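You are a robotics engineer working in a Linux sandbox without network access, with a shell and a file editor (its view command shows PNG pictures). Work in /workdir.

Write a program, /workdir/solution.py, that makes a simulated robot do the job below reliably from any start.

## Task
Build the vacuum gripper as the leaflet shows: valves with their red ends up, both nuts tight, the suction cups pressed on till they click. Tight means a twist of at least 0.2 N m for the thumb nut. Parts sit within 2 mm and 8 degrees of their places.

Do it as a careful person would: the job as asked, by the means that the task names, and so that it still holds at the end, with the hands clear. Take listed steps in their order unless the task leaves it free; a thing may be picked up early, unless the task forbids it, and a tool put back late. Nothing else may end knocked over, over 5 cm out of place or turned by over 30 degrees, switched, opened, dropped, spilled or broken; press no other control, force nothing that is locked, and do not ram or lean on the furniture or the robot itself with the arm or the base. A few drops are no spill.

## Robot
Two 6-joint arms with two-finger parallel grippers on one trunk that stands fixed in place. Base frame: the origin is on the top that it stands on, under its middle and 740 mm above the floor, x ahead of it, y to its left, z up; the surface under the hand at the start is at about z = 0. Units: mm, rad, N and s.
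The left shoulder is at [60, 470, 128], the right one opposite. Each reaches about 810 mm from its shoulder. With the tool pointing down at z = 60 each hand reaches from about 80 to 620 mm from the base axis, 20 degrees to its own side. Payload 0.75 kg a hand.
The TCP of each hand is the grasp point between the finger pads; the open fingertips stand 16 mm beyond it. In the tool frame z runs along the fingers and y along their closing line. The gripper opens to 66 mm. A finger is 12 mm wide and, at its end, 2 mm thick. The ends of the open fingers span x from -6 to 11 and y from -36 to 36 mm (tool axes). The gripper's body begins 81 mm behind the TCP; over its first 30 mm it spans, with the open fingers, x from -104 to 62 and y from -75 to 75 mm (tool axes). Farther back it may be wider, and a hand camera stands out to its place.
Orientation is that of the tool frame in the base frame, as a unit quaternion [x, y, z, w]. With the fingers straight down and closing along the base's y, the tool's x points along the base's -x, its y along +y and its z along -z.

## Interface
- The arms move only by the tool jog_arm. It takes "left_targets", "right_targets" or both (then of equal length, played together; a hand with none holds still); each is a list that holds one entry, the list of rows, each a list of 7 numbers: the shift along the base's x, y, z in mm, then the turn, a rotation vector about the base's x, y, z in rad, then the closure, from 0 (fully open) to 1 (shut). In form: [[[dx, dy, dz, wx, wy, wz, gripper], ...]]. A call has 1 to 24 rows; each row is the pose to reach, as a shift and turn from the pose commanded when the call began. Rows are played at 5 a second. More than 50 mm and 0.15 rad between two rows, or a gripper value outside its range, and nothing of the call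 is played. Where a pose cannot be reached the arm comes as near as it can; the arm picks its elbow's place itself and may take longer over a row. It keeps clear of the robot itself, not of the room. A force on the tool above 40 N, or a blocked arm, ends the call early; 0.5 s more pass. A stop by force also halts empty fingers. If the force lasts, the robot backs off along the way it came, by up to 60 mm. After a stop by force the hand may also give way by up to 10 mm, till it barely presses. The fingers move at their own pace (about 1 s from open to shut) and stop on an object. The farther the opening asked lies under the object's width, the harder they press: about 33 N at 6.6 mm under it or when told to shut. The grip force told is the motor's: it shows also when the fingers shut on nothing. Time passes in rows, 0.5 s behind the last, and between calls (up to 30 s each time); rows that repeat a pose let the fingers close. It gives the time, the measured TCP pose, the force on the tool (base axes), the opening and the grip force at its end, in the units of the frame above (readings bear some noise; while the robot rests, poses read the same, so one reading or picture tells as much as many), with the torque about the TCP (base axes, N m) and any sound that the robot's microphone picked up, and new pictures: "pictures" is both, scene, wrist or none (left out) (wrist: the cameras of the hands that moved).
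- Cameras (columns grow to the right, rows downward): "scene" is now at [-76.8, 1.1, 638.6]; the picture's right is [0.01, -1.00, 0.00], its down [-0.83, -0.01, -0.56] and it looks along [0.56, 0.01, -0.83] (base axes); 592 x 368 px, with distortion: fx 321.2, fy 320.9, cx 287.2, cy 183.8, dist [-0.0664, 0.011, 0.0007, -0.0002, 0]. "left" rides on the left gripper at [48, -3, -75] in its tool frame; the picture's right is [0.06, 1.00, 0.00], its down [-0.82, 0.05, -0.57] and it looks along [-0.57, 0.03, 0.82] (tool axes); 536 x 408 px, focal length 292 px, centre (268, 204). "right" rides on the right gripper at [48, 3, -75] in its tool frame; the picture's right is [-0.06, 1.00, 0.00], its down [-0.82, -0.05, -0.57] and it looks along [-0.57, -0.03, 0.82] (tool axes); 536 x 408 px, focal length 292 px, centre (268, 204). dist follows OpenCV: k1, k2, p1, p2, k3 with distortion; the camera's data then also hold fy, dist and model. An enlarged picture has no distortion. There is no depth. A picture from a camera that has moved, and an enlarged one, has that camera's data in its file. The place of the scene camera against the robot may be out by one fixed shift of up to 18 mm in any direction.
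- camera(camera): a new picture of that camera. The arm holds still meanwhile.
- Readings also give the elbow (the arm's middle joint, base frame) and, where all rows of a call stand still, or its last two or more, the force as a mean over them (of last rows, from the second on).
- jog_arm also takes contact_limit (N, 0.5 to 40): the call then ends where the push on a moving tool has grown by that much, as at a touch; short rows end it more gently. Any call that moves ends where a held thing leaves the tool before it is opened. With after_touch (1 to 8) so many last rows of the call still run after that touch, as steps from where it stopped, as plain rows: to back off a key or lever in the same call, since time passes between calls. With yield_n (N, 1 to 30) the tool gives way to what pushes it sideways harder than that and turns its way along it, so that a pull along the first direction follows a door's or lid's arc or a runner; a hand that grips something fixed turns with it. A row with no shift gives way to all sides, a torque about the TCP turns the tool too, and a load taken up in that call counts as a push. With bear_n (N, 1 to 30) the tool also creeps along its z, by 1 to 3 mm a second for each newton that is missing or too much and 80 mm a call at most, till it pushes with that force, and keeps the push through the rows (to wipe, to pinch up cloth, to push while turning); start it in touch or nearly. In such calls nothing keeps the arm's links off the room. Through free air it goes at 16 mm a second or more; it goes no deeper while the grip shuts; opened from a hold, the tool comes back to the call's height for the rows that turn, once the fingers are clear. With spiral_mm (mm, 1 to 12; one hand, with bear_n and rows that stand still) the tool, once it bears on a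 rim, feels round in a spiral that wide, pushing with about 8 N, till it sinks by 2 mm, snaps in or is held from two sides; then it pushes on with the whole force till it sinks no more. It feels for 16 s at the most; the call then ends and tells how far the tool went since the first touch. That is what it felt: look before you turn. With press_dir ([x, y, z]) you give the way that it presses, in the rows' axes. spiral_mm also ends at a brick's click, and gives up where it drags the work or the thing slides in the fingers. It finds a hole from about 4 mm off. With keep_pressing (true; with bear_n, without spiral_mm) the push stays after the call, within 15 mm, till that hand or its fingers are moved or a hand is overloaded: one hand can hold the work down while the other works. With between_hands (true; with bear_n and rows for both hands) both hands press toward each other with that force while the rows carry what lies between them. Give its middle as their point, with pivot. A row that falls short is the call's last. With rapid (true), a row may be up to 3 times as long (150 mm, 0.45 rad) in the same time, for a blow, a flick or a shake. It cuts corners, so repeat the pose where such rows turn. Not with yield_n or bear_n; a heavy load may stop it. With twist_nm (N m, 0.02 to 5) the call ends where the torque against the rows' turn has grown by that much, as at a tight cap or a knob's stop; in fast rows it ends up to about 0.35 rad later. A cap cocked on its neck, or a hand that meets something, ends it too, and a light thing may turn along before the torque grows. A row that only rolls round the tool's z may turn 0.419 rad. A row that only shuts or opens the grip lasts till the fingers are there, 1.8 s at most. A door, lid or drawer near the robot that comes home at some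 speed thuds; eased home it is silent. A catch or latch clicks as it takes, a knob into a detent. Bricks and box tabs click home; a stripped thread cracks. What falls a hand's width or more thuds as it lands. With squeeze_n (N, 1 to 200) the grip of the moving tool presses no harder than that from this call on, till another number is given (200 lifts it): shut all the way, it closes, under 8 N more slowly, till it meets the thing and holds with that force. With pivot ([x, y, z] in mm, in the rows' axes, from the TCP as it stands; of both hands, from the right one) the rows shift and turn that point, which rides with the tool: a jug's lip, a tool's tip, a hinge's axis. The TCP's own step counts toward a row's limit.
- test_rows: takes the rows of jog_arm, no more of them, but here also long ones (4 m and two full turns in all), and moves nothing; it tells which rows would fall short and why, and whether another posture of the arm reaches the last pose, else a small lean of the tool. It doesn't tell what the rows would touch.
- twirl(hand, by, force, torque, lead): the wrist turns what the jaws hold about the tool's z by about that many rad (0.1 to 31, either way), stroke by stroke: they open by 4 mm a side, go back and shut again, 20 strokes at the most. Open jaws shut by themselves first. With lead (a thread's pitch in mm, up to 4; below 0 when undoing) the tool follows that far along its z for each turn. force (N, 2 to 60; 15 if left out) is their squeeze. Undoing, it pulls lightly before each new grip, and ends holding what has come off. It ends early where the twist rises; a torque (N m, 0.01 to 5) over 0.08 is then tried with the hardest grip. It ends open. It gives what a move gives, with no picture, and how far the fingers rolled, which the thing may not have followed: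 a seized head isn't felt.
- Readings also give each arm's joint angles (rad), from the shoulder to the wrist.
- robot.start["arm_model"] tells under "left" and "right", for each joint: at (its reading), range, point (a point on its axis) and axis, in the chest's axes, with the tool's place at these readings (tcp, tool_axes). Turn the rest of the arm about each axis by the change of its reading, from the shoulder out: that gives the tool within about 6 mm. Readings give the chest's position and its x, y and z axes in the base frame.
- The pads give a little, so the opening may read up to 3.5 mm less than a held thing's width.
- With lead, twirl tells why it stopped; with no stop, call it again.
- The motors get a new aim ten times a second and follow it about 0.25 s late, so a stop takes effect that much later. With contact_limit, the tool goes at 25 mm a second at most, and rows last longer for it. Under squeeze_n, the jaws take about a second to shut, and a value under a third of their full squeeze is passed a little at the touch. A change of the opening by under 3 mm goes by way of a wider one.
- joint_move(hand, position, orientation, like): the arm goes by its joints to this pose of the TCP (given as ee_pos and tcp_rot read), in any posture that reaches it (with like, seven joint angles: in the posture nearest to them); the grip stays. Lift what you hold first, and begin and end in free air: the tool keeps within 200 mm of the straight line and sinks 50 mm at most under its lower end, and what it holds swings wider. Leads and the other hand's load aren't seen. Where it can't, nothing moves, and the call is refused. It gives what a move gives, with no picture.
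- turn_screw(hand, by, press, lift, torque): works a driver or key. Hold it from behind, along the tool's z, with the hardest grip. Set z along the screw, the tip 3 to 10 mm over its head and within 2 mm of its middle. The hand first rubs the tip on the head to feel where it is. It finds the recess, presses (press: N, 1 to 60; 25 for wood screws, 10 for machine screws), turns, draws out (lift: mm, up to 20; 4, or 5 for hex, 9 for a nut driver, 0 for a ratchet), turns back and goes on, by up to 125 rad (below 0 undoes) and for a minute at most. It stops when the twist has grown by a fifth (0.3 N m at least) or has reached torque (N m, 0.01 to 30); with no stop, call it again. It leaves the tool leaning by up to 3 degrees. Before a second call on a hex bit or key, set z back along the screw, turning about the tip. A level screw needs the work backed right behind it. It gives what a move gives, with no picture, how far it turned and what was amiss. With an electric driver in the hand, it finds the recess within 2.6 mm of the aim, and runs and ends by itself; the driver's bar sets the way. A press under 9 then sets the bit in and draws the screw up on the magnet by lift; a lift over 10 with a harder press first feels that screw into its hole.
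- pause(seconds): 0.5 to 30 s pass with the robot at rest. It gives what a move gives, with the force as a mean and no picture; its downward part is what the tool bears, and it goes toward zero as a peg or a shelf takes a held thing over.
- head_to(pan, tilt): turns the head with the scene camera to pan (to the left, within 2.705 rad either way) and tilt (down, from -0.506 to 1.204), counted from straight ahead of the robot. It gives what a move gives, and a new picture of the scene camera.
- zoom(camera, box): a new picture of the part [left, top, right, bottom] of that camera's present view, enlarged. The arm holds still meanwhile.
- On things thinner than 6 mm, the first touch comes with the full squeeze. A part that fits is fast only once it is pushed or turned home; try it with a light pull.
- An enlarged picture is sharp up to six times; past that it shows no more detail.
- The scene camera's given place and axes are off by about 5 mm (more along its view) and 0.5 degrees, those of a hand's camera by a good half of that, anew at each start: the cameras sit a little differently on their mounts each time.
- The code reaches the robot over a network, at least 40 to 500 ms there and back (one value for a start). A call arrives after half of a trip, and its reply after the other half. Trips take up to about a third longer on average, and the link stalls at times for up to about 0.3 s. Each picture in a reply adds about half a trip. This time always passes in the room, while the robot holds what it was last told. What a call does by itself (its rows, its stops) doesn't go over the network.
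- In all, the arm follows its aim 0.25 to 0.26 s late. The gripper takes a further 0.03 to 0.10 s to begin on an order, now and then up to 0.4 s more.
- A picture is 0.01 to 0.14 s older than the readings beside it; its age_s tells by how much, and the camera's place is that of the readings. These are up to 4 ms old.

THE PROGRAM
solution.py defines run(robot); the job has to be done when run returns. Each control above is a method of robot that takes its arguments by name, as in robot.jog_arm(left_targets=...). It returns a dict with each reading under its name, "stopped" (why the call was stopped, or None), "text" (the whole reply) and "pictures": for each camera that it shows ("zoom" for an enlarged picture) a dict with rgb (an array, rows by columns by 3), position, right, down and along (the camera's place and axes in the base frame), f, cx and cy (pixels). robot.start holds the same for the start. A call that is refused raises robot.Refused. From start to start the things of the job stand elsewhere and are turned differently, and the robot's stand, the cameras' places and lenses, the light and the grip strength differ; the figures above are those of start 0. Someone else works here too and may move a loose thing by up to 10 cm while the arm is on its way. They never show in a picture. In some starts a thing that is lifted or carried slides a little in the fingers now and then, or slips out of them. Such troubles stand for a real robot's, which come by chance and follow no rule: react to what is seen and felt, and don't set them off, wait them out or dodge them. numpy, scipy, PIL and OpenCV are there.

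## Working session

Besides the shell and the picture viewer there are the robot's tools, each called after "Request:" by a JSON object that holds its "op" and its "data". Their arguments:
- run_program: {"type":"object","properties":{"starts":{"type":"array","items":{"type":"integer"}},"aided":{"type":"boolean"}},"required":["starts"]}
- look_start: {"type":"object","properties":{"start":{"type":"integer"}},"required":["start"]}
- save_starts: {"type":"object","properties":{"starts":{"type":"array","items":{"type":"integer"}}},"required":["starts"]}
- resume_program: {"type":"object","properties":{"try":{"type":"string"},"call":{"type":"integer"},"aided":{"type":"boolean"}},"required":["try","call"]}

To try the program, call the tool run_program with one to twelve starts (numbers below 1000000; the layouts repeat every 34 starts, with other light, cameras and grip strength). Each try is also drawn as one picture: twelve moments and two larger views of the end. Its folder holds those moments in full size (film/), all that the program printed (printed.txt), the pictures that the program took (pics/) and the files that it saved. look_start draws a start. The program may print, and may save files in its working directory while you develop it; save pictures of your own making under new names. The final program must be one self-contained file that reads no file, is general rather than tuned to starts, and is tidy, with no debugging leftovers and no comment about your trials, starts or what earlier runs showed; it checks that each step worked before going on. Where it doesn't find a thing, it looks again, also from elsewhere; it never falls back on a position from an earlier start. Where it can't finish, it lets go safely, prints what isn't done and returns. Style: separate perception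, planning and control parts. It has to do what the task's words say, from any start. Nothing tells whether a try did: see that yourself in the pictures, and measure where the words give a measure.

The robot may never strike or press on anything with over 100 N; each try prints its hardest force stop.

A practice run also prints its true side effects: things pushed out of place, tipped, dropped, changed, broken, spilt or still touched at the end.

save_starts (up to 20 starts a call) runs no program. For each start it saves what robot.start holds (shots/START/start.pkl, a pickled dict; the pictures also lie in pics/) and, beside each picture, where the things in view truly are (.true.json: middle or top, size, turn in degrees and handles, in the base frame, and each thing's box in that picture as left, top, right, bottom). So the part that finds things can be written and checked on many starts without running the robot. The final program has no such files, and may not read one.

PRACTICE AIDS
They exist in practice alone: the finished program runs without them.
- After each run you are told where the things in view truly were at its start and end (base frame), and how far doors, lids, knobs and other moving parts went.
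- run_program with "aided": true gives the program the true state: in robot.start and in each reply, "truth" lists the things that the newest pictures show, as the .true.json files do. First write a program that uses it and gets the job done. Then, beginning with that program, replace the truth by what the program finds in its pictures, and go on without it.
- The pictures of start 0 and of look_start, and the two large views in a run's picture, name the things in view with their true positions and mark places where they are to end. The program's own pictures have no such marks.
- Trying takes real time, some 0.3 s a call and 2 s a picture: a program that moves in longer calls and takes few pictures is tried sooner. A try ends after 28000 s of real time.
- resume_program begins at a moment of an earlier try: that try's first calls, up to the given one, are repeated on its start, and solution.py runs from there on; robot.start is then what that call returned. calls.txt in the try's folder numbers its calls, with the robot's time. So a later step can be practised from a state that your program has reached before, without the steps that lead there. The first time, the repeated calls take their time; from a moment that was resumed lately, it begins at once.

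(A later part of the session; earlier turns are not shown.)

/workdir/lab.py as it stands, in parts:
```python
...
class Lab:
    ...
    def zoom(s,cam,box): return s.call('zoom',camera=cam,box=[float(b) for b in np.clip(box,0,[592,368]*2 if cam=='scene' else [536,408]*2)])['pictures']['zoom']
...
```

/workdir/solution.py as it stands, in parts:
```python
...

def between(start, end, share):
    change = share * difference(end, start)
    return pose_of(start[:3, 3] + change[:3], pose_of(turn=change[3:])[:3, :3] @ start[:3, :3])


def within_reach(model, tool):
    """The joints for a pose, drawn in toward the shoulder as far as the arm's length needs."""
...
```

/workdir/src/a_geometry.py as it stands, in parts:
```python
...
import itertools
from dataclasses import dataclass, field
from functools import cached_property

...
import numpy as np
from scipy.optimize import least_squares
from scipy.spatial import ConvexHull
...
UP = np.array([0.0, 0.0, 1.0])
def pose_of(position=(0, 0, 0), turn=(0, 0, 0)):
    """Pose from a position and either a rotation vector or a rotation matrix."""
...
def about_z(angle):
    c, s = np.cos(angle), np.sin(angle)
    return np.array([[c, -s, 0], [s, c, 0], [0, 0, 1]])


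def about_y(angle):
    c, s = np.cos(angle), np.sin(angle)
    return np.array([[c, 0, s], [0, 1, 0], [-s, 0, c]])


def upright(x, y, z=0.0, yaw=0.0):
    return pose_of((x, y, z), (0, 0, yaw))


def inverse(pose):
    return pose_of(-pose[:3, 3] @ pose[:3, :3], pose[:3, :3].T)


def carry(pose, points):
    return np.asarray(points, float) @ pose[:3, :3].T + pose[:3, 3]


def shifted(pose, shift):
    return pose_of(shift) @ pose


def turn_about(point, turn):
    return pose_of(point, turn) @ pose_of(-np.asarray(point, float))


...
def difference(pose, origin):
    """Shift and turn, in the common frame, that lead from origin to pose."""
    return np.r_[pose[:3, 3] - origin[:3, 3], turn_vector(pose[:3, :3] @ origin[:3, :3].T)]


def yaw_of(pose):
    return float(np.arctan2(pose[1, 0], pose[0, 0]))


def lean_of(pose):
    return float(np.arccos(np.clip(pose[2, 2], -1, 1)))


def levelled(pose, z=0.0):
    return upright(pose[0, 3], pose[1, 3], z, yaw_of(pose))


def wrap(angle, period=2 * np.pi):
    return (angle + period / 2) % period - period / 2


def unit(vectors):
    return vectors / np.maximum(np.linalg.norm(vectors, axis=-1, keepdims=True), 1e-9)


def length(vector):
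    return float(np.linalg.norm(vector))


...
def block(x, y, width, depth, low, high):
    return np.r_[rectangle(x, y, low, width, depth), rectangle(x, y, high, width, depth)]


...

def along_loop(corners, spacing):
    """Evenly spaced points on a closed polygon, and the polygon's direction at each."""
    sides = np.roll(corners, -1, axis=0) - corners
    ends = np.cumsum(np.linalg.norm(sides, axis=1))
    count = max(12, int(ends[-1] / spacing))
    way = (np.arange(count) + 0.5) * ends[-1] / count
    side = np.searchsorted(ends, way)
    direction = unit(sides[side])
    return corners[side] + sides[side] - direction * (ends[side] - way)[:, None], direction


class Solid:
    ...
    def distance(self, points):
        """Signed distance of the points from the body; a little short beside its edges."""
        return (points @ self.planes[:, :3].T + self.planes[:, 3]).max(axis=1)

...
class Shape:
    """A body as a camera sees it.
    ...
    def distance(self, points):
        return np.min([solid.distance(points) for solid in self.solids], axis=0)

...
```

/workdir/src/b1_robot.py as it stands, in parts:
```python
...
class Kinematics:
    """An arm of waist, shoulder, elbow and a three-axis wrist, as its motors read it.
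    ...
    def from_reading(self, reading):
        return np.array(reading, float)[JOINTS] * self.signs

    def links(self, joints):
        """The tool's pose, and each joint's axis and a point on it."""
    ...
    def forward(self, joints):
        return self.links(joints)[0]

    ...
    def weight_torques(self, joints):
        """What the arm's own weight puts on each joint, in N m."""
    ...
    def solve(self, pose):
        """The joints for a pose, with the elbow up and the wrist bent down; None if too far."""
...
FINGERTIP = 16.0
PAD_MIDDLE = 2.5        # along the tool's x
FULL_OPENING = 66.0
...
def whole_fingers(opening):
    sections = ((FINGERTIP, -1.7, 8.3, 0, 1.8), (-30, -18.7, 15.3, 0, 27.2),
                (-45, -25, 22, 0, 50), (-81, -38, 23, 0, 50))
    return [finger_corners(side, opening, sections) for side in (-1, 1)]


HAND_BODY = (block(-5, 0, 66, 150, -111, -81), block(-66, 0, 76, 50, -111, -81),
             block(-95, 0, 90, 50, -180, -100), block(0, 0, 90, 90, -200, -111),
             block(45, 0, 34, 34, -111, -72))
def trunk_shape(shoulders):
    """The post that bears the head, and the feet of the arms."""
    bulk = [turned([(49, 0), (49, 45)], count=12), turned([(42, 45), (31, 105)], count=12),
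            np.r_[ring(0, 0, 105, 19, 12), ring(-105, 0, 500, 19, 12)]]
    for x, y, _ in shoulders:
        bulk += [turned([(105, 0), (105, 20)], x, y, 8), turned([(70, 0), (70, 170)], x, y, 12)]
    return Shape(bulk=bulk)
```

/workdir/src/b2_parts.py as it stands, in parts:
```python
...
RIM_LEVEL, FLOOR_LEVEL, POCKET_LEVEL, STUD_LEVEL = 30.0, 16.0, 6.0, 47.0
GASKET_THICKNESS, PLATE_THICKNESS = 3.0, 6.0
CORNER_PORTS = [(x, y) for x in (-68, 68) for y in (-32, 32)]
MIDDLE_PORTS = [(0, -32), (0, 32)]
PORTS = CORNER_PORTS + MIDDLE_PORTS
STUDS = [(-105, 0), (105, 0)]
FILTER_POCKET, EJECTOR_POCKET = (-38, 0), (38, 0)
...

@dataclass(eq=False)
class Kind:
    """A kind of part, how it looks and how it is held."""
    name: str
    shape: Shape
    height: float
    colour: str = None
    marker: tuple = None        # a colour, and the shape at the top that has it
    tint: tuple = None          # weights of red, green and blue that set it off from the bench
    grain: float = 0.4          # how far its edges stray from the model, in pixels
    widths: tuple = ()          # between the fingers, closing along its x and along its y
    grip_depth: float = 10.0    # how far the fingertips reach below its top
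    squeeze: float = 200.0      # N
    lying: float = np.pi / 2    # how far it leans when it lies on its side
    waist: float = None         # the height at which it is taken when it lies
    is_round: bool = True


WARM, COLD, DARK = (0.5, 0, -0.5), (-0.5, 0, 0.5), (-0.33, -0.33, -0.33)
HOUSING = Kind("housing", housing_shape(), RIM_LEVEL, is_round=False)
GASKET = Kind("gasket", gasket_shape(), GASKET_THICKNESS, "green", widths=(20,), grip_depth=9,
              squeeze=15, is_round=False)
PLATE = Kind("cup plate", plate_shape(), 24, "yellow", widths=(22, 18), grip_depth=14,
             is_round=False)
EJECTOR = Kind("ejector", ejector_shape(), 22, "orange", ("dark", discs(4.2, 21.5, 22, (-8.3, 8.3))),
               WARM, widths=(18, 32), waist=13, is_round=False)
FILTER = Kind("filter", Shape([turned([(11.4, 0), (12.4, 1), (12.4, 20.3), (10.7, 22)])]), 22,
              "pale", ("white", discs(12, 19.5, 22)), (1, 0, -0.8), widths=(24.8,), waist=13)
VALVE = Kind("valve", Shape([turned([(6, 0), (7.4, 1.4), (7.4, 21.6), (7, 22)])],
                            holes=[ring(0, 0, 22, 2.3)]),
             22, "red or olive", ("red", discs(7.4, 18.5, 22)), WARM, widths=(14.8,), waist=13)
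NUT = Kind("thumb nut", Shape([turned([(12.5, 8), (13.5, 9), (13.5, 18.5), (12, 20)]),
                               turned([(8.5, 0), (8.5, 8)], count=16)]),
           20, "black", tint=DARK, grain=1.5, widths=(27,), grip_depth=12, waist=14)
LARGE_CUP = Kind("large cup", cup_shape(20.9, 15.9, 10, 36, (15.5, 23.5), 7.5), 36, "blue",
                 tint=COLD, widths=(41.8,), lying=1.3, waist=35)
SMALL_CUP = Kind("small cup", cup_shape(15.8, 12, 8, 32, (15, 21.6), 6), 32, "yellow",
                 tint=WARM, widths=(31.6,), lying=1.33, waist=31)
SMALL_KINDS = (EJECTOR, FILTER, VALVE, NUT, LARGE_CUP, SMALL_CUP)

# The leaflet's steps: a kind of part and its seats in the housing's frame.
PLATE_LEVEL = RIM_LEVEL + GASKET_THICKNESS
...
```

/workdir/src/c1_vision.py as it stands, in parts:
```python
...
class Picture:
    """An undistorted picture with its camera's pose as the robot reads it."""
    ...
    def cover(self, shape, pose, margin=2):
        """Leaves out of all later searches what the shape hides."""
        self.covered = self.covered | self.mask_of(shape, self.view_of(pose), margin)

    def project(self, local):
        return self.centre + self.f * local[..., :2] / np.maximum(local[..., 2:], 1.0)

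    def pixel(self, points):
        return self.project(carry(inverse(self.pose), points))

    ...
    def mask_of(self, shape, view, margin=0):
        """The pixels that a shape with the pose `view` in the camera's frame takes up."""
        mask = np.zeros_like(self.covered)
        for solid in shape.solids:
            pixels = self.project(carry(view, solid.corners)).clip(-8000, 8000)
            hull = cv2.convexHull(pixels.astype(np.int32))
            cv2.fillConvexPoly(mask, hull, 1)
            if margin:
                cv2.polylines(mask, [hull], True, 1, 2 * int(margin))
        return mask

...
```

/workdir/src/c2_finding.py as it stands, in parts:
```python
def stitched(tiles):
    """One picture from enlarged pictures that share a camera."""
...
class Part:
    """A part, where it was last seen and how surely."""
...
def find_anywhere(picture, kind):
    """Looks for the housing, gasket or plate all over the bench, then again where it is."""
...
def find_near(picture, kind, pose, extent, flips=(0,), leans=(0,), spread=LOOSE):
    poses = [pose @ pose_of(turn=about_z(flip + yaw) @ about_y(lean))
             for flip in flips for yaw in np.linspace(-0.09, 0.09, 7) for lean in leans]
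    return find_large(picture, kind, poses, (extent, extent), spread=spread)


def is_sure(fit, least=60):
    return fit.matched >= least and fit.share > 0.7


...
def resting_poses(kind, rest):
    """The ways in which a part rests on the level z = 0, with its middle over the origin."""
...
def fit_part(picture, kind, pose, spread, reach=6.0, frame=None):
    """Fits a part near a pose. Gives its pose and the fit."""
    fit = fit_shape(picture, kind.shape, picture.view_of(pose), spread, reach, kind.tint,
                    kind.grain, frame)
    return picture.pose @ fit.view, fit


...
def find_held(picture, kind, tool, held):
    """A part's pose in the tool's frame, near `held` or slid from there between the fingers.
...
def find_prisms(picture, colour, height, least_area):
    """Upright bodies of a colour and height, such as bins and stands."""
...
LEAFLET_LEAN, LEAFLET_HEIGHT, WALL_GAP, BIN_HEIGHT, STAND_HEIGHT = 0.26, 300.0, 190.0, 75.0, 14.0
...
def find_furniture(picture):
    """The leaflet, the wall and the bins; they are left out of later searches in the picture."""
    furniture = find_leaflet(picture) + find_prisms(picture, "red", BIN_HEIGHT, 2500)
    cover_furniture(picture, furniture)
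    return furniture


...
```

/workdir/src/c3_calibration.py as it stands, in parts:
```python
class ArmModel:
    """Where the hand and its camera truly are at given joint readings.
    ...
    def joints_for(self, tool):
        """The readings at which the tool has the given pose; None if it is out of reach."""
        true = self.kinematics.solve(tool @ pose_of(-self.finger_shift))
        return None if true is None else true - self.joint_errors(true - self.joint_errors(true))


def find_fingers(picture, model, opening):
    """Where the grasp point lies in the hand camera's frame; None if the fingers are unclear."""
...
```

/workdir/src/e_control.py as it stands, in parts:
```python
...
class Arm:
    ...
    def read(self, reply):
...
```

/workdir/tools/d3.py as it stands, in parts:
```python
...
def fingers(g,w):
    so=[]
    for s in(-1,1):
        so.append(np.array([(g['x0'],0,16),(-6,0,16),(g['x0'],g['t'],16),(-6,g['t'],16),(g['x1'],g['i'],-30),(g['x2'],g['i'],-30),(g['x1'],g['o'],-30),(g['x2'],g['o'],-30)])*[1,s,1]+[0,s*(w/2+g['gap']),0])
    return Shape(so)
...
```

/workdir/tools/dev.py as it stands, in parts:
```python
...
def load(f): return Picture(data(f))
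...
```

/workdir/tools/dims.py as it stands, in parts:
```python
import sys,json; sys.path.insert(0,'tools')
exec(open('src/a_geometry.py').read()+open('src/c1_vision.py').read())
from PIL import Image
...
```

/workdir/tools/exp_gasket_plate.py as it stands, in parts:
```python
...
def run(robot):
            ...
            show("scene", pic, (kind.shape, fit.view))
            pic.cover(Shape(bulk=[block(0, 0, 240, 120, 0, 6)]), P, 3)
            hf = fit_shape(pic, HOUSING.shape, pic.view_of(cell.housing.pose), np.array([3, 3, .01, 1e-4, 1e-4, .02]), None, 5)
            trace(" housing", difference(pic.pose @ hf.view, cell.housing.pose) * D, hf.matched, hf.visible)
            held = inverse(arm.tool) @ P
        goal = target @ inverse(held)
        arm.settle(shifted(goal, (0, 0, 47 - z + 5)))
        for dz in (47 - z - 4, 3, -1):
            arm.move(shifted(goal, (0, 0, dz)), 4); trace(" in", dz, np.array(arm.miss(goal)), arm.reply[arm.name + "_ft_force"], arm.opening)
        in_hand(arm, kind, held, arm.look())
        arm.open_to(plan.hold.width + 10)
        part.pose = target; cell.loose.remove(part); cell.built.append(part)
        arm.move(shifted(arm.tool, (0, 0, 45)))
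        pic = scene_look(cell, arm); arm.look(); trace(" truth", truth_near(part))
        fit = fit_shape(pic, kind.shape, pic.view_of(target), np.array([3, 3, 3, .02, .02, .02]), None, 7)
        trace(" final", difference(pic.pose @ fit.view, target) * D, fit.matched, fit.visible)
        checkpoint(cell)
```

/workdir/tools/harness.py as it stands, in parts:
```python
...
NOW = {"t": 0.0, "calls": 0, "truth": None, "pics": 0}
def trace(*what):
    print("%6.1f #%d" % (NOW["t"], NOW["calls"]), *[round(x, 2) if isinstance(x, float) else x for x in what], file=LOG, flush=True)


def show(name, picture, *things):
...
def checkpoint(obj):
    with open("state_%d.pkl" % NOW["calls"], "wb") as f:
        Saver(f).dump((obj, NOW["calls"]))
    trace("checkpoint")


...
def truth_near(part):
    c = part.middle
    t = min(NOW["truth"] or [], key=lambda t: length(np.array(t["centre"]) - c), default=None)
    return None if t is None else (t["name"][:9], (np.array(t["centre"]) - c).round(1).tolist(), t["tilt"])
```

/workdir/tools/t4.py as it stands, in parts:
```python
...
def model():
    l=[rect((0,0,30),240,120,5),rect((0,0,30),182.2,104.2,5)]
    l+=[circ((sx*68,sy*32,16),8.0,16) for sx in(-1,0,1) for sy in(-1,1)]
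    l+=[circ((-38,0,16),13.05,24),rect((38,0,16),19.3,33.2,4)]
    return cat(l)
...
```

```bash
cd /workdir && grep -n "snap" runs/019_start1/log.txt | cut -c1-250; cut -c1-200 runs/020_start1/log.txt | head -20; python - <<'E'
import json,glob
import numpy as np
tl=set()
for s in range(20):
    t=json.load(open(f'/workdir/shots/{s}/pics/000_scene.true.json'))['things']
    tl|={(x['name'],x['tilt']) for x in t}
    h=[x for x in t if 'housing' in x['name']][0]
    c=np.array(h['centre'][:2]); y=np.radians(h['yaw']); c=c-10*np.array([-np.sin(y),np.cos(y)])
    g=[x for x in t if 'gasket' in x['name']]; p=[x for x in t if 'plate' in x['name']]
    print(s,c.round(),h['yaw'],'dL',round(np.linalg.norm(c-(60,470))),'dR',round(np.linalg.norm(c-(60,-470))),[(x['centre'],x['yaw'],x['tilt']) for x in g+p])
print(sorted(tl))
E
```

```text
12: 299.1 #216    [jog_arm] None heard: snap
48: 330.4 #242    [jog_arm] None heard: snap | stops so far: 1, the hardest at 40 N
  67.6 #30 0.0 0 60 62 -26.86 left hand would fall short: row 22, 23, 24 (row 22: the arm would meet the robot's body; short by 6.0 mm and 0.0 rad; no clear posture reaches the last pose from here)
  67.6 #30 0.0 0 160 None None every row is in reach
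  67.6 #30 0.0 1.57 60 86 -11.8 left hand would fall short: row 19, 20, 21, 22, 23, 24 (row 19: the arm would meet the robot's body; short by 4.0 mm and 0.0 rad; no clear posture reaches the last pose
  67.6 #30 0.0 1.57 160 None None every row is in reach
  67.6 #30 0.0 3.0 60 102 -27.59 left hand would fall short: row 17, 18, 19, 20, 21, 22, 23, 24 (row 17: the arm would meet the robot's body; short by 4.0 mm and 0.0 rad; no clear posture reaches the 
  67.6 #30 0.0 3.0 160 62 -30.61 left hand would fall short: row 22, 23, 24 (row 22: the arm would meet the robot's body; short by 11.0 mm and 0.0 rad; no clear posture reaches the last pose from here
  67.6 #30 0.0 -1.57 60 86 -11.8 left hand would fall short: row 19, 20, 21, 22, 23, 24 (row 19: the arm would meet the robot's body; short by 7.0 mm and 0.017 rad; no clear posture reaches the last p
  67.6 #30 0.0 -1.57 160 86 -5.37 left hand would fall short: row 19, 20, 21, 22, 23, 24 (row 19: joint 6 at its end (1 is at the shoulder); short by 8.0 mm and 0.0 rad; no clear posture reaches the l
  67.6 #30 0.8 0 60 62 -26.38 left hand would fall short: row 22, 23, 24 (row 22: the arm would meet the robot's body; short by 10.0 mm and 0.0 rad; no clear posture reaches the last pose from here)
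  67.6 #30 0.8 0 160 None None every row is in reach
  67.6 #30 0.8 1.57 60 86 -16.28 left hand would fall short: row 19, 20, 21, 22, 23, 24 (row 19: the arm would meet the robot's body; short by 5.0 mm and 0.0 rad; no clear posture reaches the last pos
  67.6 #30 0.8 1.57 160 46 -31.62 left hand would fall short: row 24 (row 24: the arm would meet the robot's body; short by 9.0 mm and 0.0 rad; no clear posture reaches the last pose from here; it doe
  67.6 #30 0.8 3.0 60 102 -30.04 left hand would fall short: row 17, 18, 19, 20, 21, 22, 23, 24 (row 17: the arm would meet the robot's body; short by 5.0 mm and 0.0 rad; no clear posture reaches the 
  67.6 #30 0.8 3.0 160 None None every row is in reach
  67.6 #30 0.8 -1.57 60 86 -16.27 left hand would fall short: row 19, 20, 21, 22, 23, 24 (row 19: the arm would meet the robot's body; short by 5.0 mm and 0.0 rad; no clear posture reaches the last po
  67.6 #30 0.8 -1.57 160 46 -27.3 left hand would fall short: row 24 (row 24: the arm would meet the robot's body; short by 9.0 mm and 0.0 rad; no clear posture reaches the last pose from here; it doe
0 [291.  28.] -83.0 dL 499 dR 549 [([272.0, 309.0, 16.0], -90.0, 0), ([187.0, -286.0, 24.0], 83.0, 7)]
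1 [280. -40.] -90.0 dL 555 dR 483 [([291.0, 255.0, 16.0], -94.0, 0), ([344.0, -346.0, 26.0], -96.0, 0)]
2 [267. -30.] -90.0 dL 541 dR 486 [([209.0, 267.0, 16.0], -70.0, 0), ([140.0, -280.0, 22.0], 5.0, 5)]
3 [280.  60.] -90.0 dL 465 dR 574 [([218.0, 345.0, 16.0], -74.0, 0), ([179.0, -252.0, 26.0], -114.0, 0)]
4 [202.   9.] 177.0 dL 482 dR 499 [([175.0, 244.0, 16.0], -91.0, 0), ([304.0, -305.0, 26.0], -91.0, 0)]
5 [230.  10.] -90.0 dL 490 dR 509 [([241.0, 270.0, 16.0], -92.0, 0), ([252.0, -266.0, 26.0], -87.0, 0)]
6 [254. -46.] 65.0 dL 551 dR 466 [([288.0, 240.0, 16.0], -92.0, 0), ([322.0, -348.0, 26.0], -77.0, 0)]
7 [253. -36.] -108.0 dL 542 dR 475 [([285.0, 245.0, 16.0], -90.0, 0), ([299.0, -417.0, 26.0], 123.0, 6)]
8 [213. -39.] 115.0 dL 531 dR 458 [([196.0, 269.0, 16.0], -108.0, 0), ([235.0, -340.0, 26.0], -98.0, 0)]
9 [195. -94.] -5.0 dL 580 dR 400 [([278.0, 265.0, 16.0], -101.0, 0), ([317.0, -422.0, 26.0], -110.0, 0)]
10 [230.  71.] -99.0 dL 434 dR 567 [([270.0, 366.0, 16.0], -96.0, 0), ([167.0, -220.0, 20.0], 67.0, 4)]
11 [175.  65.] 84.0 dL 421 dR 547 [([279.0, 359.0, 16.0], -83.0, 0), ([157.0, -256.0, 21.0], 9.0, 5)]
12 [257. -52.] 15.0 dL 557 dR 462 [([282.0, 225.0, 16.0], -90.0, 0), ([163.0, -289.0, 21.0], 150.0, 4)]
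13 [222. -42.] -173.0 dL 537 dR 457 [([293.0, 281.0, 16.0], -88.0, 0), ([230.0, -306.0, 24.0], -123.0, 7)]
14 [264.  60.] -106.0 dL 458 dR 568 [([290.0, 367.0, 16.0], -87.0, 0), ([104.0, -281.0, 23.0], 174.0, 7)]
15 [210. -67.] -88.0 dL 558 dR 430 [([229.0, 259.0, 16.0], -92.0, 0), ([235.0, -325.0, 26.0], -90.0, 0)]
16 [241.  34.] 55.0 dL 472 dR 536 [([285.0, 345.0, 16.0], -90.0, 0), ([158.0, -208.0, 17.0], -6.0, 0)]
17 [233.  61.] -7.0 dL 444 dR 558 [([373.0, 328.0, 16.0], -96.0, 0), ([77.0, -246.0, 21.0], 139.0, 4)]
18 [168.  -6.] -107.0 dL 488 dR 476 [([211.0, 300.0, 16.0], -93.0, 0), ([268.0, -320.0, 26.0], -84.0, 0)]
19 [305.  72.] -93.0 dL 468 dR 594 [([285.0, 345.0, 16.0], -90.0, 0), ([172.0, -253.0, 20.0], -30.0, 4)]
[('check valve', 0), ('cup plate', 0), ('cup plate', 4), ('cup plate', 5), ('cup plate', 6), ('cup plate', 7), ('ejector cartridge', 0), ('fiber gasket', 0), ('filter cartridge', 0), ('gripper housing', 0), ('large suction cup', 0), ('thumb nut', 0)]
```

```bash
cd /workdir && python - <<'E'
import re
p='src/b2_parts.py'; s=open(p).read()
i=s.index("# The leaflet's steps")
s=s[:i]+'''
@dataclass(eq=False)
class Seat:
    """A part's place in the housing's frame. It first meets the assembly `entry` above that."""
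    kind: Kind
    pose: np.ndarray
    entry: float


PLATE_LEVEL = RIM_LEVEL + GASKET_THICKNESS
PLATE_TOP = PLATE_LEVEL + PLATE_THICKNESS

# The seats in the order of the leaflet's steps.
SEATS = [Seat(kind, upright(x, y, z), entry) for kind, places, z, entry in (
    (EJECTOR, [EJECTOR_POCKET], POCKET_LEVEL, FLOOR_LEVEL - POCKET_LEVEL),
    (FILTER, [FILTER_POCKET], POCKET_LEVEL, FLOOR_LEVEL - POCKET_LEVEL),
    (VALVE, PORTS, POCKET_LEVEL, FLOOR_LEVEL - POCKET_LEVEL),
    (GASKET, [(0, 0)], RIM_LEVEL, STUD_LEVEL - RIM_LEVEL),
    (PLATE, [(0, 0)], PLATE_LEVEL, STUD_LEVEL - PLATE_LEVEL),
    (NUT, STUDS, PLATE_TOP, STUD_LEVEL - PLATE_TOP),
    (LARGE_CUP, CORNER_PORTS, PLATE_TOP + 3, 9.0),
    (SMALL_CUP, MIDDLE_PORTS, PLATE_TOP + 3, 9.0)) for x, y in places]
'''
open(p,'w').write(s)

p='src/c1_vision.py'; s=open(p).read()
s=s.replace('''            pixels = self.project(carry(view, solid.corners)).clip(-8000, 8000)
            hull = cv2.convexHull(pixels.astype(np.int32))
''','''            corners = ahead_of(carry(view, solid.corners), 10.0)
            if not len(corners):
                continue
            hull = cv2.convexHull(self.project(corners).astype(np.int32))
''')
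open(p,'w').write(s)

p='src/a_geometry.py'; s=open(p).read()
s=s.replace('''def along_loop(corners, spacing):''','''def ahead_of(corners, z):
    """Corners of the piece of a convex body that lies beyond z."""
    front, back = corners[corners[:, 2] > z], corners[corners[:, 2] <= z, None]
    cuts = back + (front - back) * (z - back[..., 2:]) / (front - back)[..., 2:]
    return np.r_[front, cuts.reshape(-1, 3)]


def along_loop(corners, spacing):''')
s=s.replace("from scipy.optimize import least_squares","from scipy.optimize import least_squares, linear_sum_assignment")
s=s.replace('''def wrap(angle''','''def between(start, end, share):
    change = share * difference(end, start)
    return pose_of(start[:3, 3] + change[:3], pose_of(turn=change[3:])[:3, :3] @ start[:3, :3])


def wrap(angle''')
open(p,'w').write(s)
E
cat > src/d_planning.py <<'E'


# ======================================================================================
# Planning
# ======================================================================================

FINGERS_DOWN = np.diag([-1.0, 1.0, -1.0])
LONGEST_STRETCH = 0.985     # of the straight arm
HOVER = 40.0                # of the hand over the place where it takes a part
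FINGER_GAP = 7.0            # on each side of a part that the fingers come down on
RELEASE_GAP = 4.0           # on each side of a part that they let go
COLLISION = 100.0           # the cost of touching something
SEATING_TILT = 0.62         # the most that the fingers lean on a part that goes into its seat
TILTS = np.radians([0, 8, -8, 16, -16, 24, -24, 32, -32])
TURNING_TILTS = np.radians([40, -40, 47, -47, 75, -75, 90, -90, 135, -135, 142, -142, 180])
RESTS = ("upright", "lying", "upside down")


class Setback(Exception):
    """A step has not gone as planned."""


def tool_down(position, yaw, tilt=0.0):
    """The fingers point down and close across `yaw`; a tilt makes them point along it."""
    return pose_of(position, about_z(yaw) @ FINGERS_DOWN @ about_y(-tilt))


def surface_points(corners, spacing):
    """Points on the edges and across the faces of a convex body."""
    corners = np.asarray(corners, float)
    points = []
    for triangle in ConvexHull(corners).simplices:
        for start, end in itertools.combinations(corners[triangle], 2):
            points.append(np.linspace(start, end, int(length(end - start) / spacing) + 2))
    points = np.concatenate(points)
    return points[np.unique(np.round(points / spacing * 2), axis=0, return_index=True)[1]]


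FINGER_POINTS = [surface_points(corners, 6.0) for corners in whole_fingers(0.0)]
BODY_POINTS = np.concatenate([surface_points(corners, 20.0) for corners in HAND_BODY])


def hand_points(opening):
    aside = np.array([0, min(opening, FULL_OPENING) / 2, 0])
    return np.r_[FINGER_POINTS[0] - aside, FINGER_POINTS[1] + aside, BODY_POINTS]


class Obstacles:
    """The bodies that a hand has to keep off."""
    ENOUGH = 20.0

    def __init__(self, shapes, parts):
        self.bodies = [(solid, np.eye(4)) for shape in shapes for solid in shape.solids]
        self.bodies += [(solid, inverse(part.pose)) for part in parts
                        for solid in part.kind.shape.solids]
        self.middles = [(solid.middle - to_body[:3, 3]) @ to_body[:3, :3]
                        for solid, to_body in self.bodies]

    def gaps(self, points):
        """How far the points stay from the bench and from each body that is near."""
        gaps = [points[:, 2].min() + 3]
        low, high = points.min(axis=0), points.max(axis=0)
        for (solid, to_body), middle in zip(self.bodies, self.middles):
            reach = solid.radius + self.ENOUGH
            if (middle > low - reach).all() and (middle < high + reach).all():
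                near = points[np.square(points - middle).sum(axis=1) < reach ** 2]
                if len(near):
                    gaps.append(solid.distance(carry(to_body, near)).min())
        return np.minimum(gaps, self.ENOUGH)

    def crowding(self, points):
        gaps = self.gaps(points)
        return float(0.03 * (self.ENOUGH - gaps).sum() + 0.6 * np.maximum(6 - gaps, 0).sum()
                     + COLLISION * (gaps.min() < 0.3))

    def distances(self, points):
        return np.min([solid.distance(carry(to_body, points)) for solid, to_body in self.bodies],
                      axis=0)


class Layout:
    """What is known to be where."""

    def __init__(self, trunk):
        self.trunk = trunk
        self.furniture, self.stands, self.loose = [], [], []
        self.assembly = None    # the housing's pose
        self.filled = []        # the seats that hold their parts

    @property
    def built(self):
        if self.assembly is None:
            return []
        return [Part(HOUSING, self.assembly)] + [Part(seat.kind, self.assembly @ seat.pose)
                                                 for seat in self.filled]

    @property
    def top(self):
        """The uppermost of housing, gasket and plate in the assembly, as a seat."""
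        layers = [seat for seat in self.filled if seat.kind not in SMALL_KINDS]
        return layers[-1] if layers else Seat(HOUSING, np.eye(4), 0.0)

    def open_seats(self, kind=None):
        return [seat for seat in SEATS if seat not in self.filled and kind in (None, seat.kind)]

    def obstacles(self, but=None):
        stands = self.stands if but is None or but.kind in SMALL_KINDS else []
        return Obstacles([self.trunk] + self.furniture + stands,
                         [part for part in self.loose + self.built if part is not but])

    def levels_under(self, point, kind):
        """The heights at which a part of the kind can rest over a point."""
        column = np.array([(point[0], point[1], z) for z in np.arange(0.5, 50)])
        large = [part for part in self.loose + self.built if part.kind not in SMALL_KINDS]
        inside = Obstacles([self.trunk] + self.stands, large).distances(column) < 0
        levels = [column[inside, 2].max() + 0.5 if inside.any() else 0.0]
        for seat in self.open_seats(kind):
            place = (self.assembly @ seat.pose)[:3, 3]
            if length(place[:2] - point[:2]) < 5:
                levels += [place[2], place[2] + seat.entry]
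        return levels


def posture_cost(model, tool):
    """How awkward a pose is for an arm; infinite if the arm can't work there."""
    kinematics, joints = model.kinematics, model.joints_for(tool)
    if joints is None or joints[4] < 0.3 or (
            np.minimum(joints - kinematics.limits[:, 0], kinematics.limits[:, 1] - joints).min()
            < 0.12):
        return np.inf
    stretch = np.cos((joints[2] - kinematics.bend) / 2)
    if stretch > LONGEST_STRETCH:
        return np.inf
    return 30 * max(stretch - 0.92, 0) + 0.15 * abs(joints[5]) + 0.5 * abs(joints[3])


def remoteness(model, point):
    """A rough measure of how hard it is for an arm to work at a point."""
    return (max(length(point[:2] - model.kinematics.shoulder[:2]) - 500, 0) / 100) ** 2


@dataclass
class Hold:
    """One way to hold a part: the tool's pose in the part's frame, and the width between the
    fingers."""
    tool: np.ndarray
    width: float

    @property
    def tilt(self):
        return np.pi - lean_of(self.tool)


def holds_for(kind, tilts, depth):
    """The fingers take a part by its top, or by its waist if they lean far."""
    for tilt, (side, width) in itertools.product(tilts, enumerate(kind.widths)):
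        if abs(tilt) < SEATING_TILT:
            level = kind.height - depth + 4 * abs(np.sin(tilt))
            aside, bite = (kind is not NUT) * PAD_MIDDLE + 4 * np.sin(tilt), 0
        else:
            level, aside, bite = kind.waist, PAD_MIDDLE, min(0.25 * width, 9)
        yield Hold(tool_down((0, 0, level), np.pi / 2 * (1 - side), tilt)
                   @ pose_of((-aside, 0, bite - FINGERTIP)), width)


def like_poses(kind, pose):
    """The poses in which a part looks the same."""
    count = 24 if kind.is_round else 2
    return [pose @ upright(0, 0, 0, 2 * np.pi * k / count) for k in range(count)]


def best_stance(model, hold, poses, gap, obstacles, bound=COLLISION, roll=None):
    """The cost and the pose, among the given ones of a part, in which an arm best holds it.
    The hand must be able to rise from there, and should need to turn little from `roll`."""
    options = []
    for pose in poses:
        tool = pose @ hold.tool
        if abs(tool[2, 1]) < 0.15 and tool[2, 2] < -0.55:
            cost = posture_cost(model, shifted(tool, (0, 0, 30)))
            if cost < bound:
                cost += posture_cost(model, tool)
            if cost < bound:
                turn = 0 if roll is None else abs(model.joints_for(tool)[5] - roll)
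                options.append((cost + 0.2 * turn, pose))
    best, points = (bound, None), hand_points(hold.width + 2 * gap)
    for cost, pose in sorted(options, key=lambda option: option[0]):
        if cost < best[0]:
            cost += obstacles.crowding(carry(pose @ hold.tool, points))
            best = min(best, (cost, pose), key=lambda option: option[0])
    return best


@dataclass
class Stroke:
    """The wrist's roll from `first` to `last` over a stud, and the tool's pose at the first."""
    first: float
    last: float
    tool: np.ndarray


def plan_stroke(model, place, obstacles):
    """The widest free roll of the upright tool at a place; None if that is too little."""
    base = tool_down(place, 0.0)
    joints = model.joints_for(base)
    if joints is None:
        return None
    points, run, widest = hand_points(NUT.widths[0] + 12), [], []
    for roll in np.linspace(-2.4, 2.4, 25):
        tool = base @ upright(0, 0, 0, roll - joints[5])
        free = (posture_cost(model, shifted(tool, (0, 0, 25))) < np.inf
                and obstacles.gaps(carry(tool, points)).min() > 5)
        run = run + [(roll, tool)] if free else []
        widest = max(widest, run, key=len)
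    return Stroke(widest[0][0], widest[-1][0], widest[0][1]) if len(widest) > 8 else None


NUT_GRIP = upright(0, 0, NUT.height - NUT.grip_depth + 4 + FINGERTIP)    # the tool over a seated nut


def seated_poses(model, layout, seat, hold):
    """The poses in which an arm may bring a part in a given hold to its seat."""
    pose = layout.assembly @ seat.pose
    if seat.kind is not NUT:
        return like_poses(seat.kind, pose) if hold.tilt < SEATING_TILT else []
    if hold.tilt > 0.06 or length(hold.tool[:2, 3]) > 2.5:
        return []
    stroke = plan_stroke(model, (pose @ NUT_GRIP)[:3, 3], layout.obstacles())
    return [pose @ upright(0, 0, 0, yaw_of(stroke.tool) - yaw_of(pose @ hold.tool))] if stroke else []


def free_spots(models, layout, part, count=4):
    """Open places on the bench, near a part and within the reach of both arms."""
    spots = np.array([(x, y, 10.0) for x in range(90, 520, 25) for y in range(-300, 301, 25)])
    room = layout.obstacles(part).distances(spots)
    costs = [-min(free, 90) / 25 + COLLISION * (free < 35) + length(spot - part.middle) / 250
             + sum(remoteness(model, spot) for model in models) for spot, free in zip(spots, room)]
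    chosen = []
    for spot in spots[np.argsort(costs)] * (1, 1, 0):
        if len(chosen) < count and all(length(spot - other) > 60 for other in chosen):
            chosen.append(spot)
    return chosen


def resting_targets(model, kind, rest, spots):
    """Poses in which to put a part down; a lying one must be easy to set up from there."""
    poses = [shifted(pose, spot) for spot in spots for pose in resting_poses(kind, rest)]
    if rest != "lying":
        return [upright(*spot, yaw) @ inverse(upright(*spot)) @ shifted(pose, spot)
                for spot in spots for pose in itertools.islice(resting_poses(kind, rest), 1)
                for yaw in np.arange(24) * np.pi / 12]
    holds = list(holds_for(kind, np.radians([40, -40]), kind.grip_depth))
    poses = [like for pose in poses for like in (pose, pose @ upright(0, 0, 0, np.pi))]
    return [pose for pose in poses if any(
        posture_cost(model, like @ hold.tool) < 1.5 and abs((like @ hold.tool)[2, 1]) < 0.15
        and -0.55 > (like @ hold.tool)[2, 2] and (like @ hold.tool)[2, 0] < 0
        for like in (pose, pose @ upright(0, 0, 0, np.pi)) for hold in holds)]
E
```

```text
(no output)
```

```bash
cd /workdir && python - <<'E'
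p='src/d_planning.py'; s=open(p).read()
i=s.index("NUT_GRIP = upright")
s=s[:i]+'''def nut_grip(layout, seat):
    """Where the grasp point stays while the fingers run a nut down its stud."""
    return carry(layout.assembly @ seat.pose, (0, 0, 12 + FINGERTIP))


def seated_poses(model, hold, layout, seat):
    """The poses in which an arm can bring a part to its seat in a given hold."""
    pose = layout.assembly @ seat.pose
    if seat.kind is not NUT:
        return like_poses(seat.kind, pose) if hold.tilt < SEATING_TILT else []
    if hold.tilt > 0.06 or length(hold.tool[:2, 3]) > 2.5:
        return []
    stroke = plan_stroke(model, nut_grip(layout, seat), layout.obstacles())
    if stroke is None:
        return []
    return [pose @ upright(0, 0, 0, yaw_of(stroke.tool) - yaw_of(pose @ hold.tool))]


def free_spots(models, layout, part, count=4):
    """Open places on the bench, near a part and within the reach of both arms."""
    spots = np.array([(x, y, 10.0) for x in range(90, 520, 25) for y in range(-300, 301, 25)])
    room = layout.obstacles(part).distances(spots)
    costs = [-min(free, 90) / 25 + COLLISION * (free < 35) + length(spot - part.middle) / 250
             + sum(remoteness(model, spot) for model in models.values())
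             for spot, free in zip(spots, room)]
    chosen = []
    for spot in spots[np.argsort(costs)] * (1, 1, 0):
        if len(chosen) < count and all(length(spot - other) > 60 for other in chosen):
            chosen.append(spot)
    return chosen


def bench_poses(model, _, kind, rest, spots):
    """The poses in which to put a part down. A lying one must be easy to set up from there."""
    poses = [shifted(pose, spot) for spot in spots for pose in resting_poses(kind, rest)]
    if rest == "lying":
        poses = [pose for pose in poses if posture_cost(model, tool_down(
            pose[:3, 3] + 15 * UP, np.arctan2(-pose[1, 2], -pose[0, 2]), 0.87)) < 1.5]
    return [like for pose in poses for like in like_poses(kind, pose)]


def destinations(models, layout, part, seat):
    """Where a part may go next, best first: to its seat, or to the bench for a new hold.
    Each is a function that gives the part's poses there for an arm and a hold."""
    if seat is not None:
        yield seat, partial(seated_poses, layout=layout, seat=seat)
    if part.kind in SMALL_KINDS:
        spots = free_spots(models, layout, part)
        for rest in RESTS:
            yield None, partial(bench_poses, kind=part.kind, rest=rest, spots=spots)


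@dataclass
class Pickup:
    """How an arm takes a part, which it sees as having the pose `source`, for a seat."""
    arm: str
    part: Part
    source: np.ndarray
    hold: Hold
    seat: Seat


def plan_pickup(models, layout, part, seat):
    """The best way to take a part on toward its seat; None if there is none."""
    kind, obstacles = part.kind, layout.obstacles(part)
    sources = like_poses(kind, part.pose)
    depth = kind.grip_depth if kind is not GASKET else min(kind.grip_depth, part.middle[2] + 1)
    stances = []
    for hold in holds_for(kind, TILTS if part.rest == "upright" else np.r_[TILTS, TURNING_TILTS],
                          depth):
        for name, model in models.items():
            cost, source = best_stance(model, hold, sources, FINGER_GAP, obstacles)
            if source is not None:
                lean = max(np.pi - lean_of(source @ hold.tool), min(hold.tilt, SEATING_TILT))
                stances.append((cost + 5 * lean, Pickup(name, part, source, hold, seat)))
    stances.sort(key=lambda stance: stance[0])
    for _, targets in destinations(models, layout, part, seat):
        bound, best = COLLISION, None
        for cost, pickup in stances:
            if cost < bound:
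                model = models[pickup.arm]
                placing, target = best_stance(
                    model, pickup.hold, targets(model, pickup.hold), RELEASE_GAP, obstacles,
                    bound - cost, model.joints_for(pickup.source @ pickup.hold.tool)[5])
                if target is not None:
                    bound, best = cost + placing, pickup
        if best is not None:
            return best
    return None


def plan_next_pickup(models, layout, kind):
    """Shares out the loose parts of a kind among their open seats, and plans for the first pair.
    Parts that rest on the assembly come first, then the pairs that need the longest reach."""
    parts, seats = [part for part in layout.loose if part.kind is kind], layout.open_seats(kind)
    places = [(layout.assembly @ seat.pose)[:3, 3] for seat in seats]
    effort = np.array([[min(remoteness(model, part.middle) + remoteness(model, place)
                            for model in models.values()) for place in places] for part in parts])
    blocks = 100 * np.array([[length((part.middle - place)[:2]) < 25 for place in places]
                             for part in parts])
    pairs = zip(*linear_sum_assignment(effort - blocks))
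    for row, column in sorted(pairs, key=lambda pair: -(effort + blocks)[pair]):
        pickup = plan_pickup(models, layout, parts[row], seats[column])
        if pickup is not None:
            return pickup
    raise Setback(f"no hand can take the {kind.name} where it is")


def plan_placing(models, arm, layout, part, hold, seat, roll):
    """Where an arm puts a part that it has taken: the seat or None, and the part's pose."""
    obstacles = layout.obstacles()
    for goal, targets in destinations(models, layout, part, seat):
        _, target = best_stance(models[arm], hold, targets(models[arm], hold), RELEASE_GAP,
                                obstacles, roll=roll)
        if target is not None:
            return goal, target
    return None, part.pose


def plan_view(models, layout, point, height):
    """The arm and the tool's pose with which to look down on a point."""
    best, obstacles = (COLLISION, None, None), layout.obstacles()
    poses = [upright(*point[:2], height, yaw) for yaw in np.arange(12) * np.pi / 6]
    for tilt, (name, model) in itertools.product(TILTS[TILTS >= 0], models.items()):
        hold = Hold(tool_down((0, 0, 0), 0, tilt) @ pose_of((0.3 * height, 0, 0)), FULL_OPENING)
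        cost, pose = best_stance(model, hold, poses, 0, obstacles, best[0] - 5 * tilt)
        if pose is not None:
            best = (cost + 5 * tilt, name, pose @ hold.tool)
    return best[1:]


def within_reach(model, tool):
    """The joints for a pose, drawn in toward the shoulder as far as the arm's length needs."""
    inward = unit((model.kinematics.shoulder - tool[:3, 3]) * (1, 1, 0))
    for distance in range(0, 400, 4):
        joints = model.joints_for(shifted(tool, distance * inward))
        if joints is not None and np.cos((joints[2] - model.kinematics.bend) / 2) < 0.993:
            return joints
    raise Setback("a pose lies beyond the arm's reach")


def straight_path(model, start, goal, step, turn_step=0.1):
    """Joints along a straight line of the tool."""
    change = difference(goal, start)
    count = int(max(length(change[:3]) / step, length(change[3:]) / turn_step)) + 1
    return [within_reach(model, between(start, goal, k / count)) for k in range(1, count + 1)]


def plan_route(model, joints, goal, points, obstacles, step):
    """Joints along a way that rises, crosses over everything and comes down on the goal.
    `points` lie on the hand and on what it holds."""
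    start = model.tool(joints)
    hangs = max(pose[2, 3] - carry(pose, points)[:, 2].min() for pose in (start, goal))
    best = (-np.inf, None)
    for level, draw_in in itertools.product((60, 80, 105, 150), (0, 60, 140)):
        tops = [shifted(pose, (0, 0, max(level + hangs - pose[2, 3], 0))) for pose in (start, goal)]
        first, last = (within_reach(model, top) for top in tops)
        count = int(max(length(tops[1][:3, 3] - tops[0][:3, 3]) / step * 1.2,
                        abs(last - first).max() / 0.1)) + 1
        across = []
        for share in np.linspace(0, 1, count + 1):
            pose = model.tool(first + share * (last - first))
            inward = unit((model.kinematics.shoulder - pose[:3, 3]) * (1, 1, 0))
            pose[:3, 3] += draw_in * np.sin(np.pi * share) * inward
            pose[2, 3] = tops[0][2, 3] + share * (tops[1][2, 3] - tops[0][2, 3])
            across.append(pose)
        room = min(obstacles.gaps(carry(pose, points)).min() for pose in across)
        if room > best[0] + 1:
            best = (room, tops, across)
        if room >= 17:
            break
    _, tops, across = best
    return (straight_path(model, start, tops[0], step)
            + [within_reach(model, pose) for pose in across]
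            + [within_reach(model, tops[1])] + straight_path(model, tops[1], goal, 0.6 * step))
'''
open(p,'w').write(s)
p='src/a_geometry.py'; s=open(p).read()
s=s.replace("from functools import cached_property","from functools import cached_property, partial").replace("from dataclasses import dataclass, field","from dataclasses import dataclass")
open(p,'w').write(s)
E
cat > src/e_control.py <<'E'


# ======================================================================================
# Control
# ======================================================================================

@dataclass
class Load:
    """A part in a hand."""
    part: Part              # as it lay before it was taken
    seat: Seat              # None if it is to be put down again
    held: np.ndarray        # its pose in the tool's frame
    width: float
    opening: float          # as read when it was taken
    tries: int = 0

    @property
    def hold(self):
        return Hold(inverse(self.held), self.width)


class Arm:
    """Moves one arm to true poses, making up for the friction and the sag of its joints."""
    MOST_ROWS = 24

    def __init__(self, robot, name):
        self.robot, self.name = robot, name
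        start = robot.start
        self.kinematics = Kinematics(start["arm_model"][name], np.array(start[f"{name}_ee_pos"]))
        self.clicked = False
        self.read(start)
        self.command = self.kinematics.forward(self.joints)
        camera = Picture(start["pictures"][name]).read_pose
        self.model = ArmModel(self.kinematics, inverse(self.command) @ camera)
        self.slack = np.zeros(6)    # -1 to 1: how far each joint's friction is wound up
        self.closure = 0.0
        self.load = None
        self.parked = False

    def read(self, reply):
        joints = self.kinematics.from_reading(reply[f"{self.name}_joint angles"])
        jacobian = self.kinematics.jacobian(joints)[:3]
        miss = reply[f"{self.name}_ee_pos"] - self.kinematics.forward(joints)[:3, 3]
        self.joints = joints + jacobian.T @ np.linalg.solve(jacobian @ jacobian.T + 1e5 * np.eye(3),
                                                            miss)
        self.opening = reply[f"{self.name}_gripper_width"]
        self.twist = -self.kinematics.forward(joints)[:3, 2] @ reply[f"{self.name}_moment"]
        self.clicked |= any(line.startswith("heard") and ("snap" in line or "click" in line)
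                            for line in reply.get("text", "").splitlines())
        self.reply = reply  # dev

    @property
    def tool(self):
        return self.model.tool(self.joints)

    def _sag_and_play(self, joints):
        load = self.kinematics.weight_torques(joints)
        return (-0.0022 * load * (0, 1, 1, 0, 0, 0),
                np.array([0.002, 0.004 + 0.0014 * abs(load[1]), 0.008, 0.0023, 0.003, 0.0023]))

    def _aim(self, joints, slack):
        """The pose to command so that the joints come to rest at the given readings."""
        sag, play = self._sag_and_play(joints)
        return joints + sag + play * slack

    def jog(self, rows, **options):
        """Plays rows of shifts and turns from the commanded pose. Tells why it was stopped."""
        targets = [[*map(float, row), self.closure] for row in rows]
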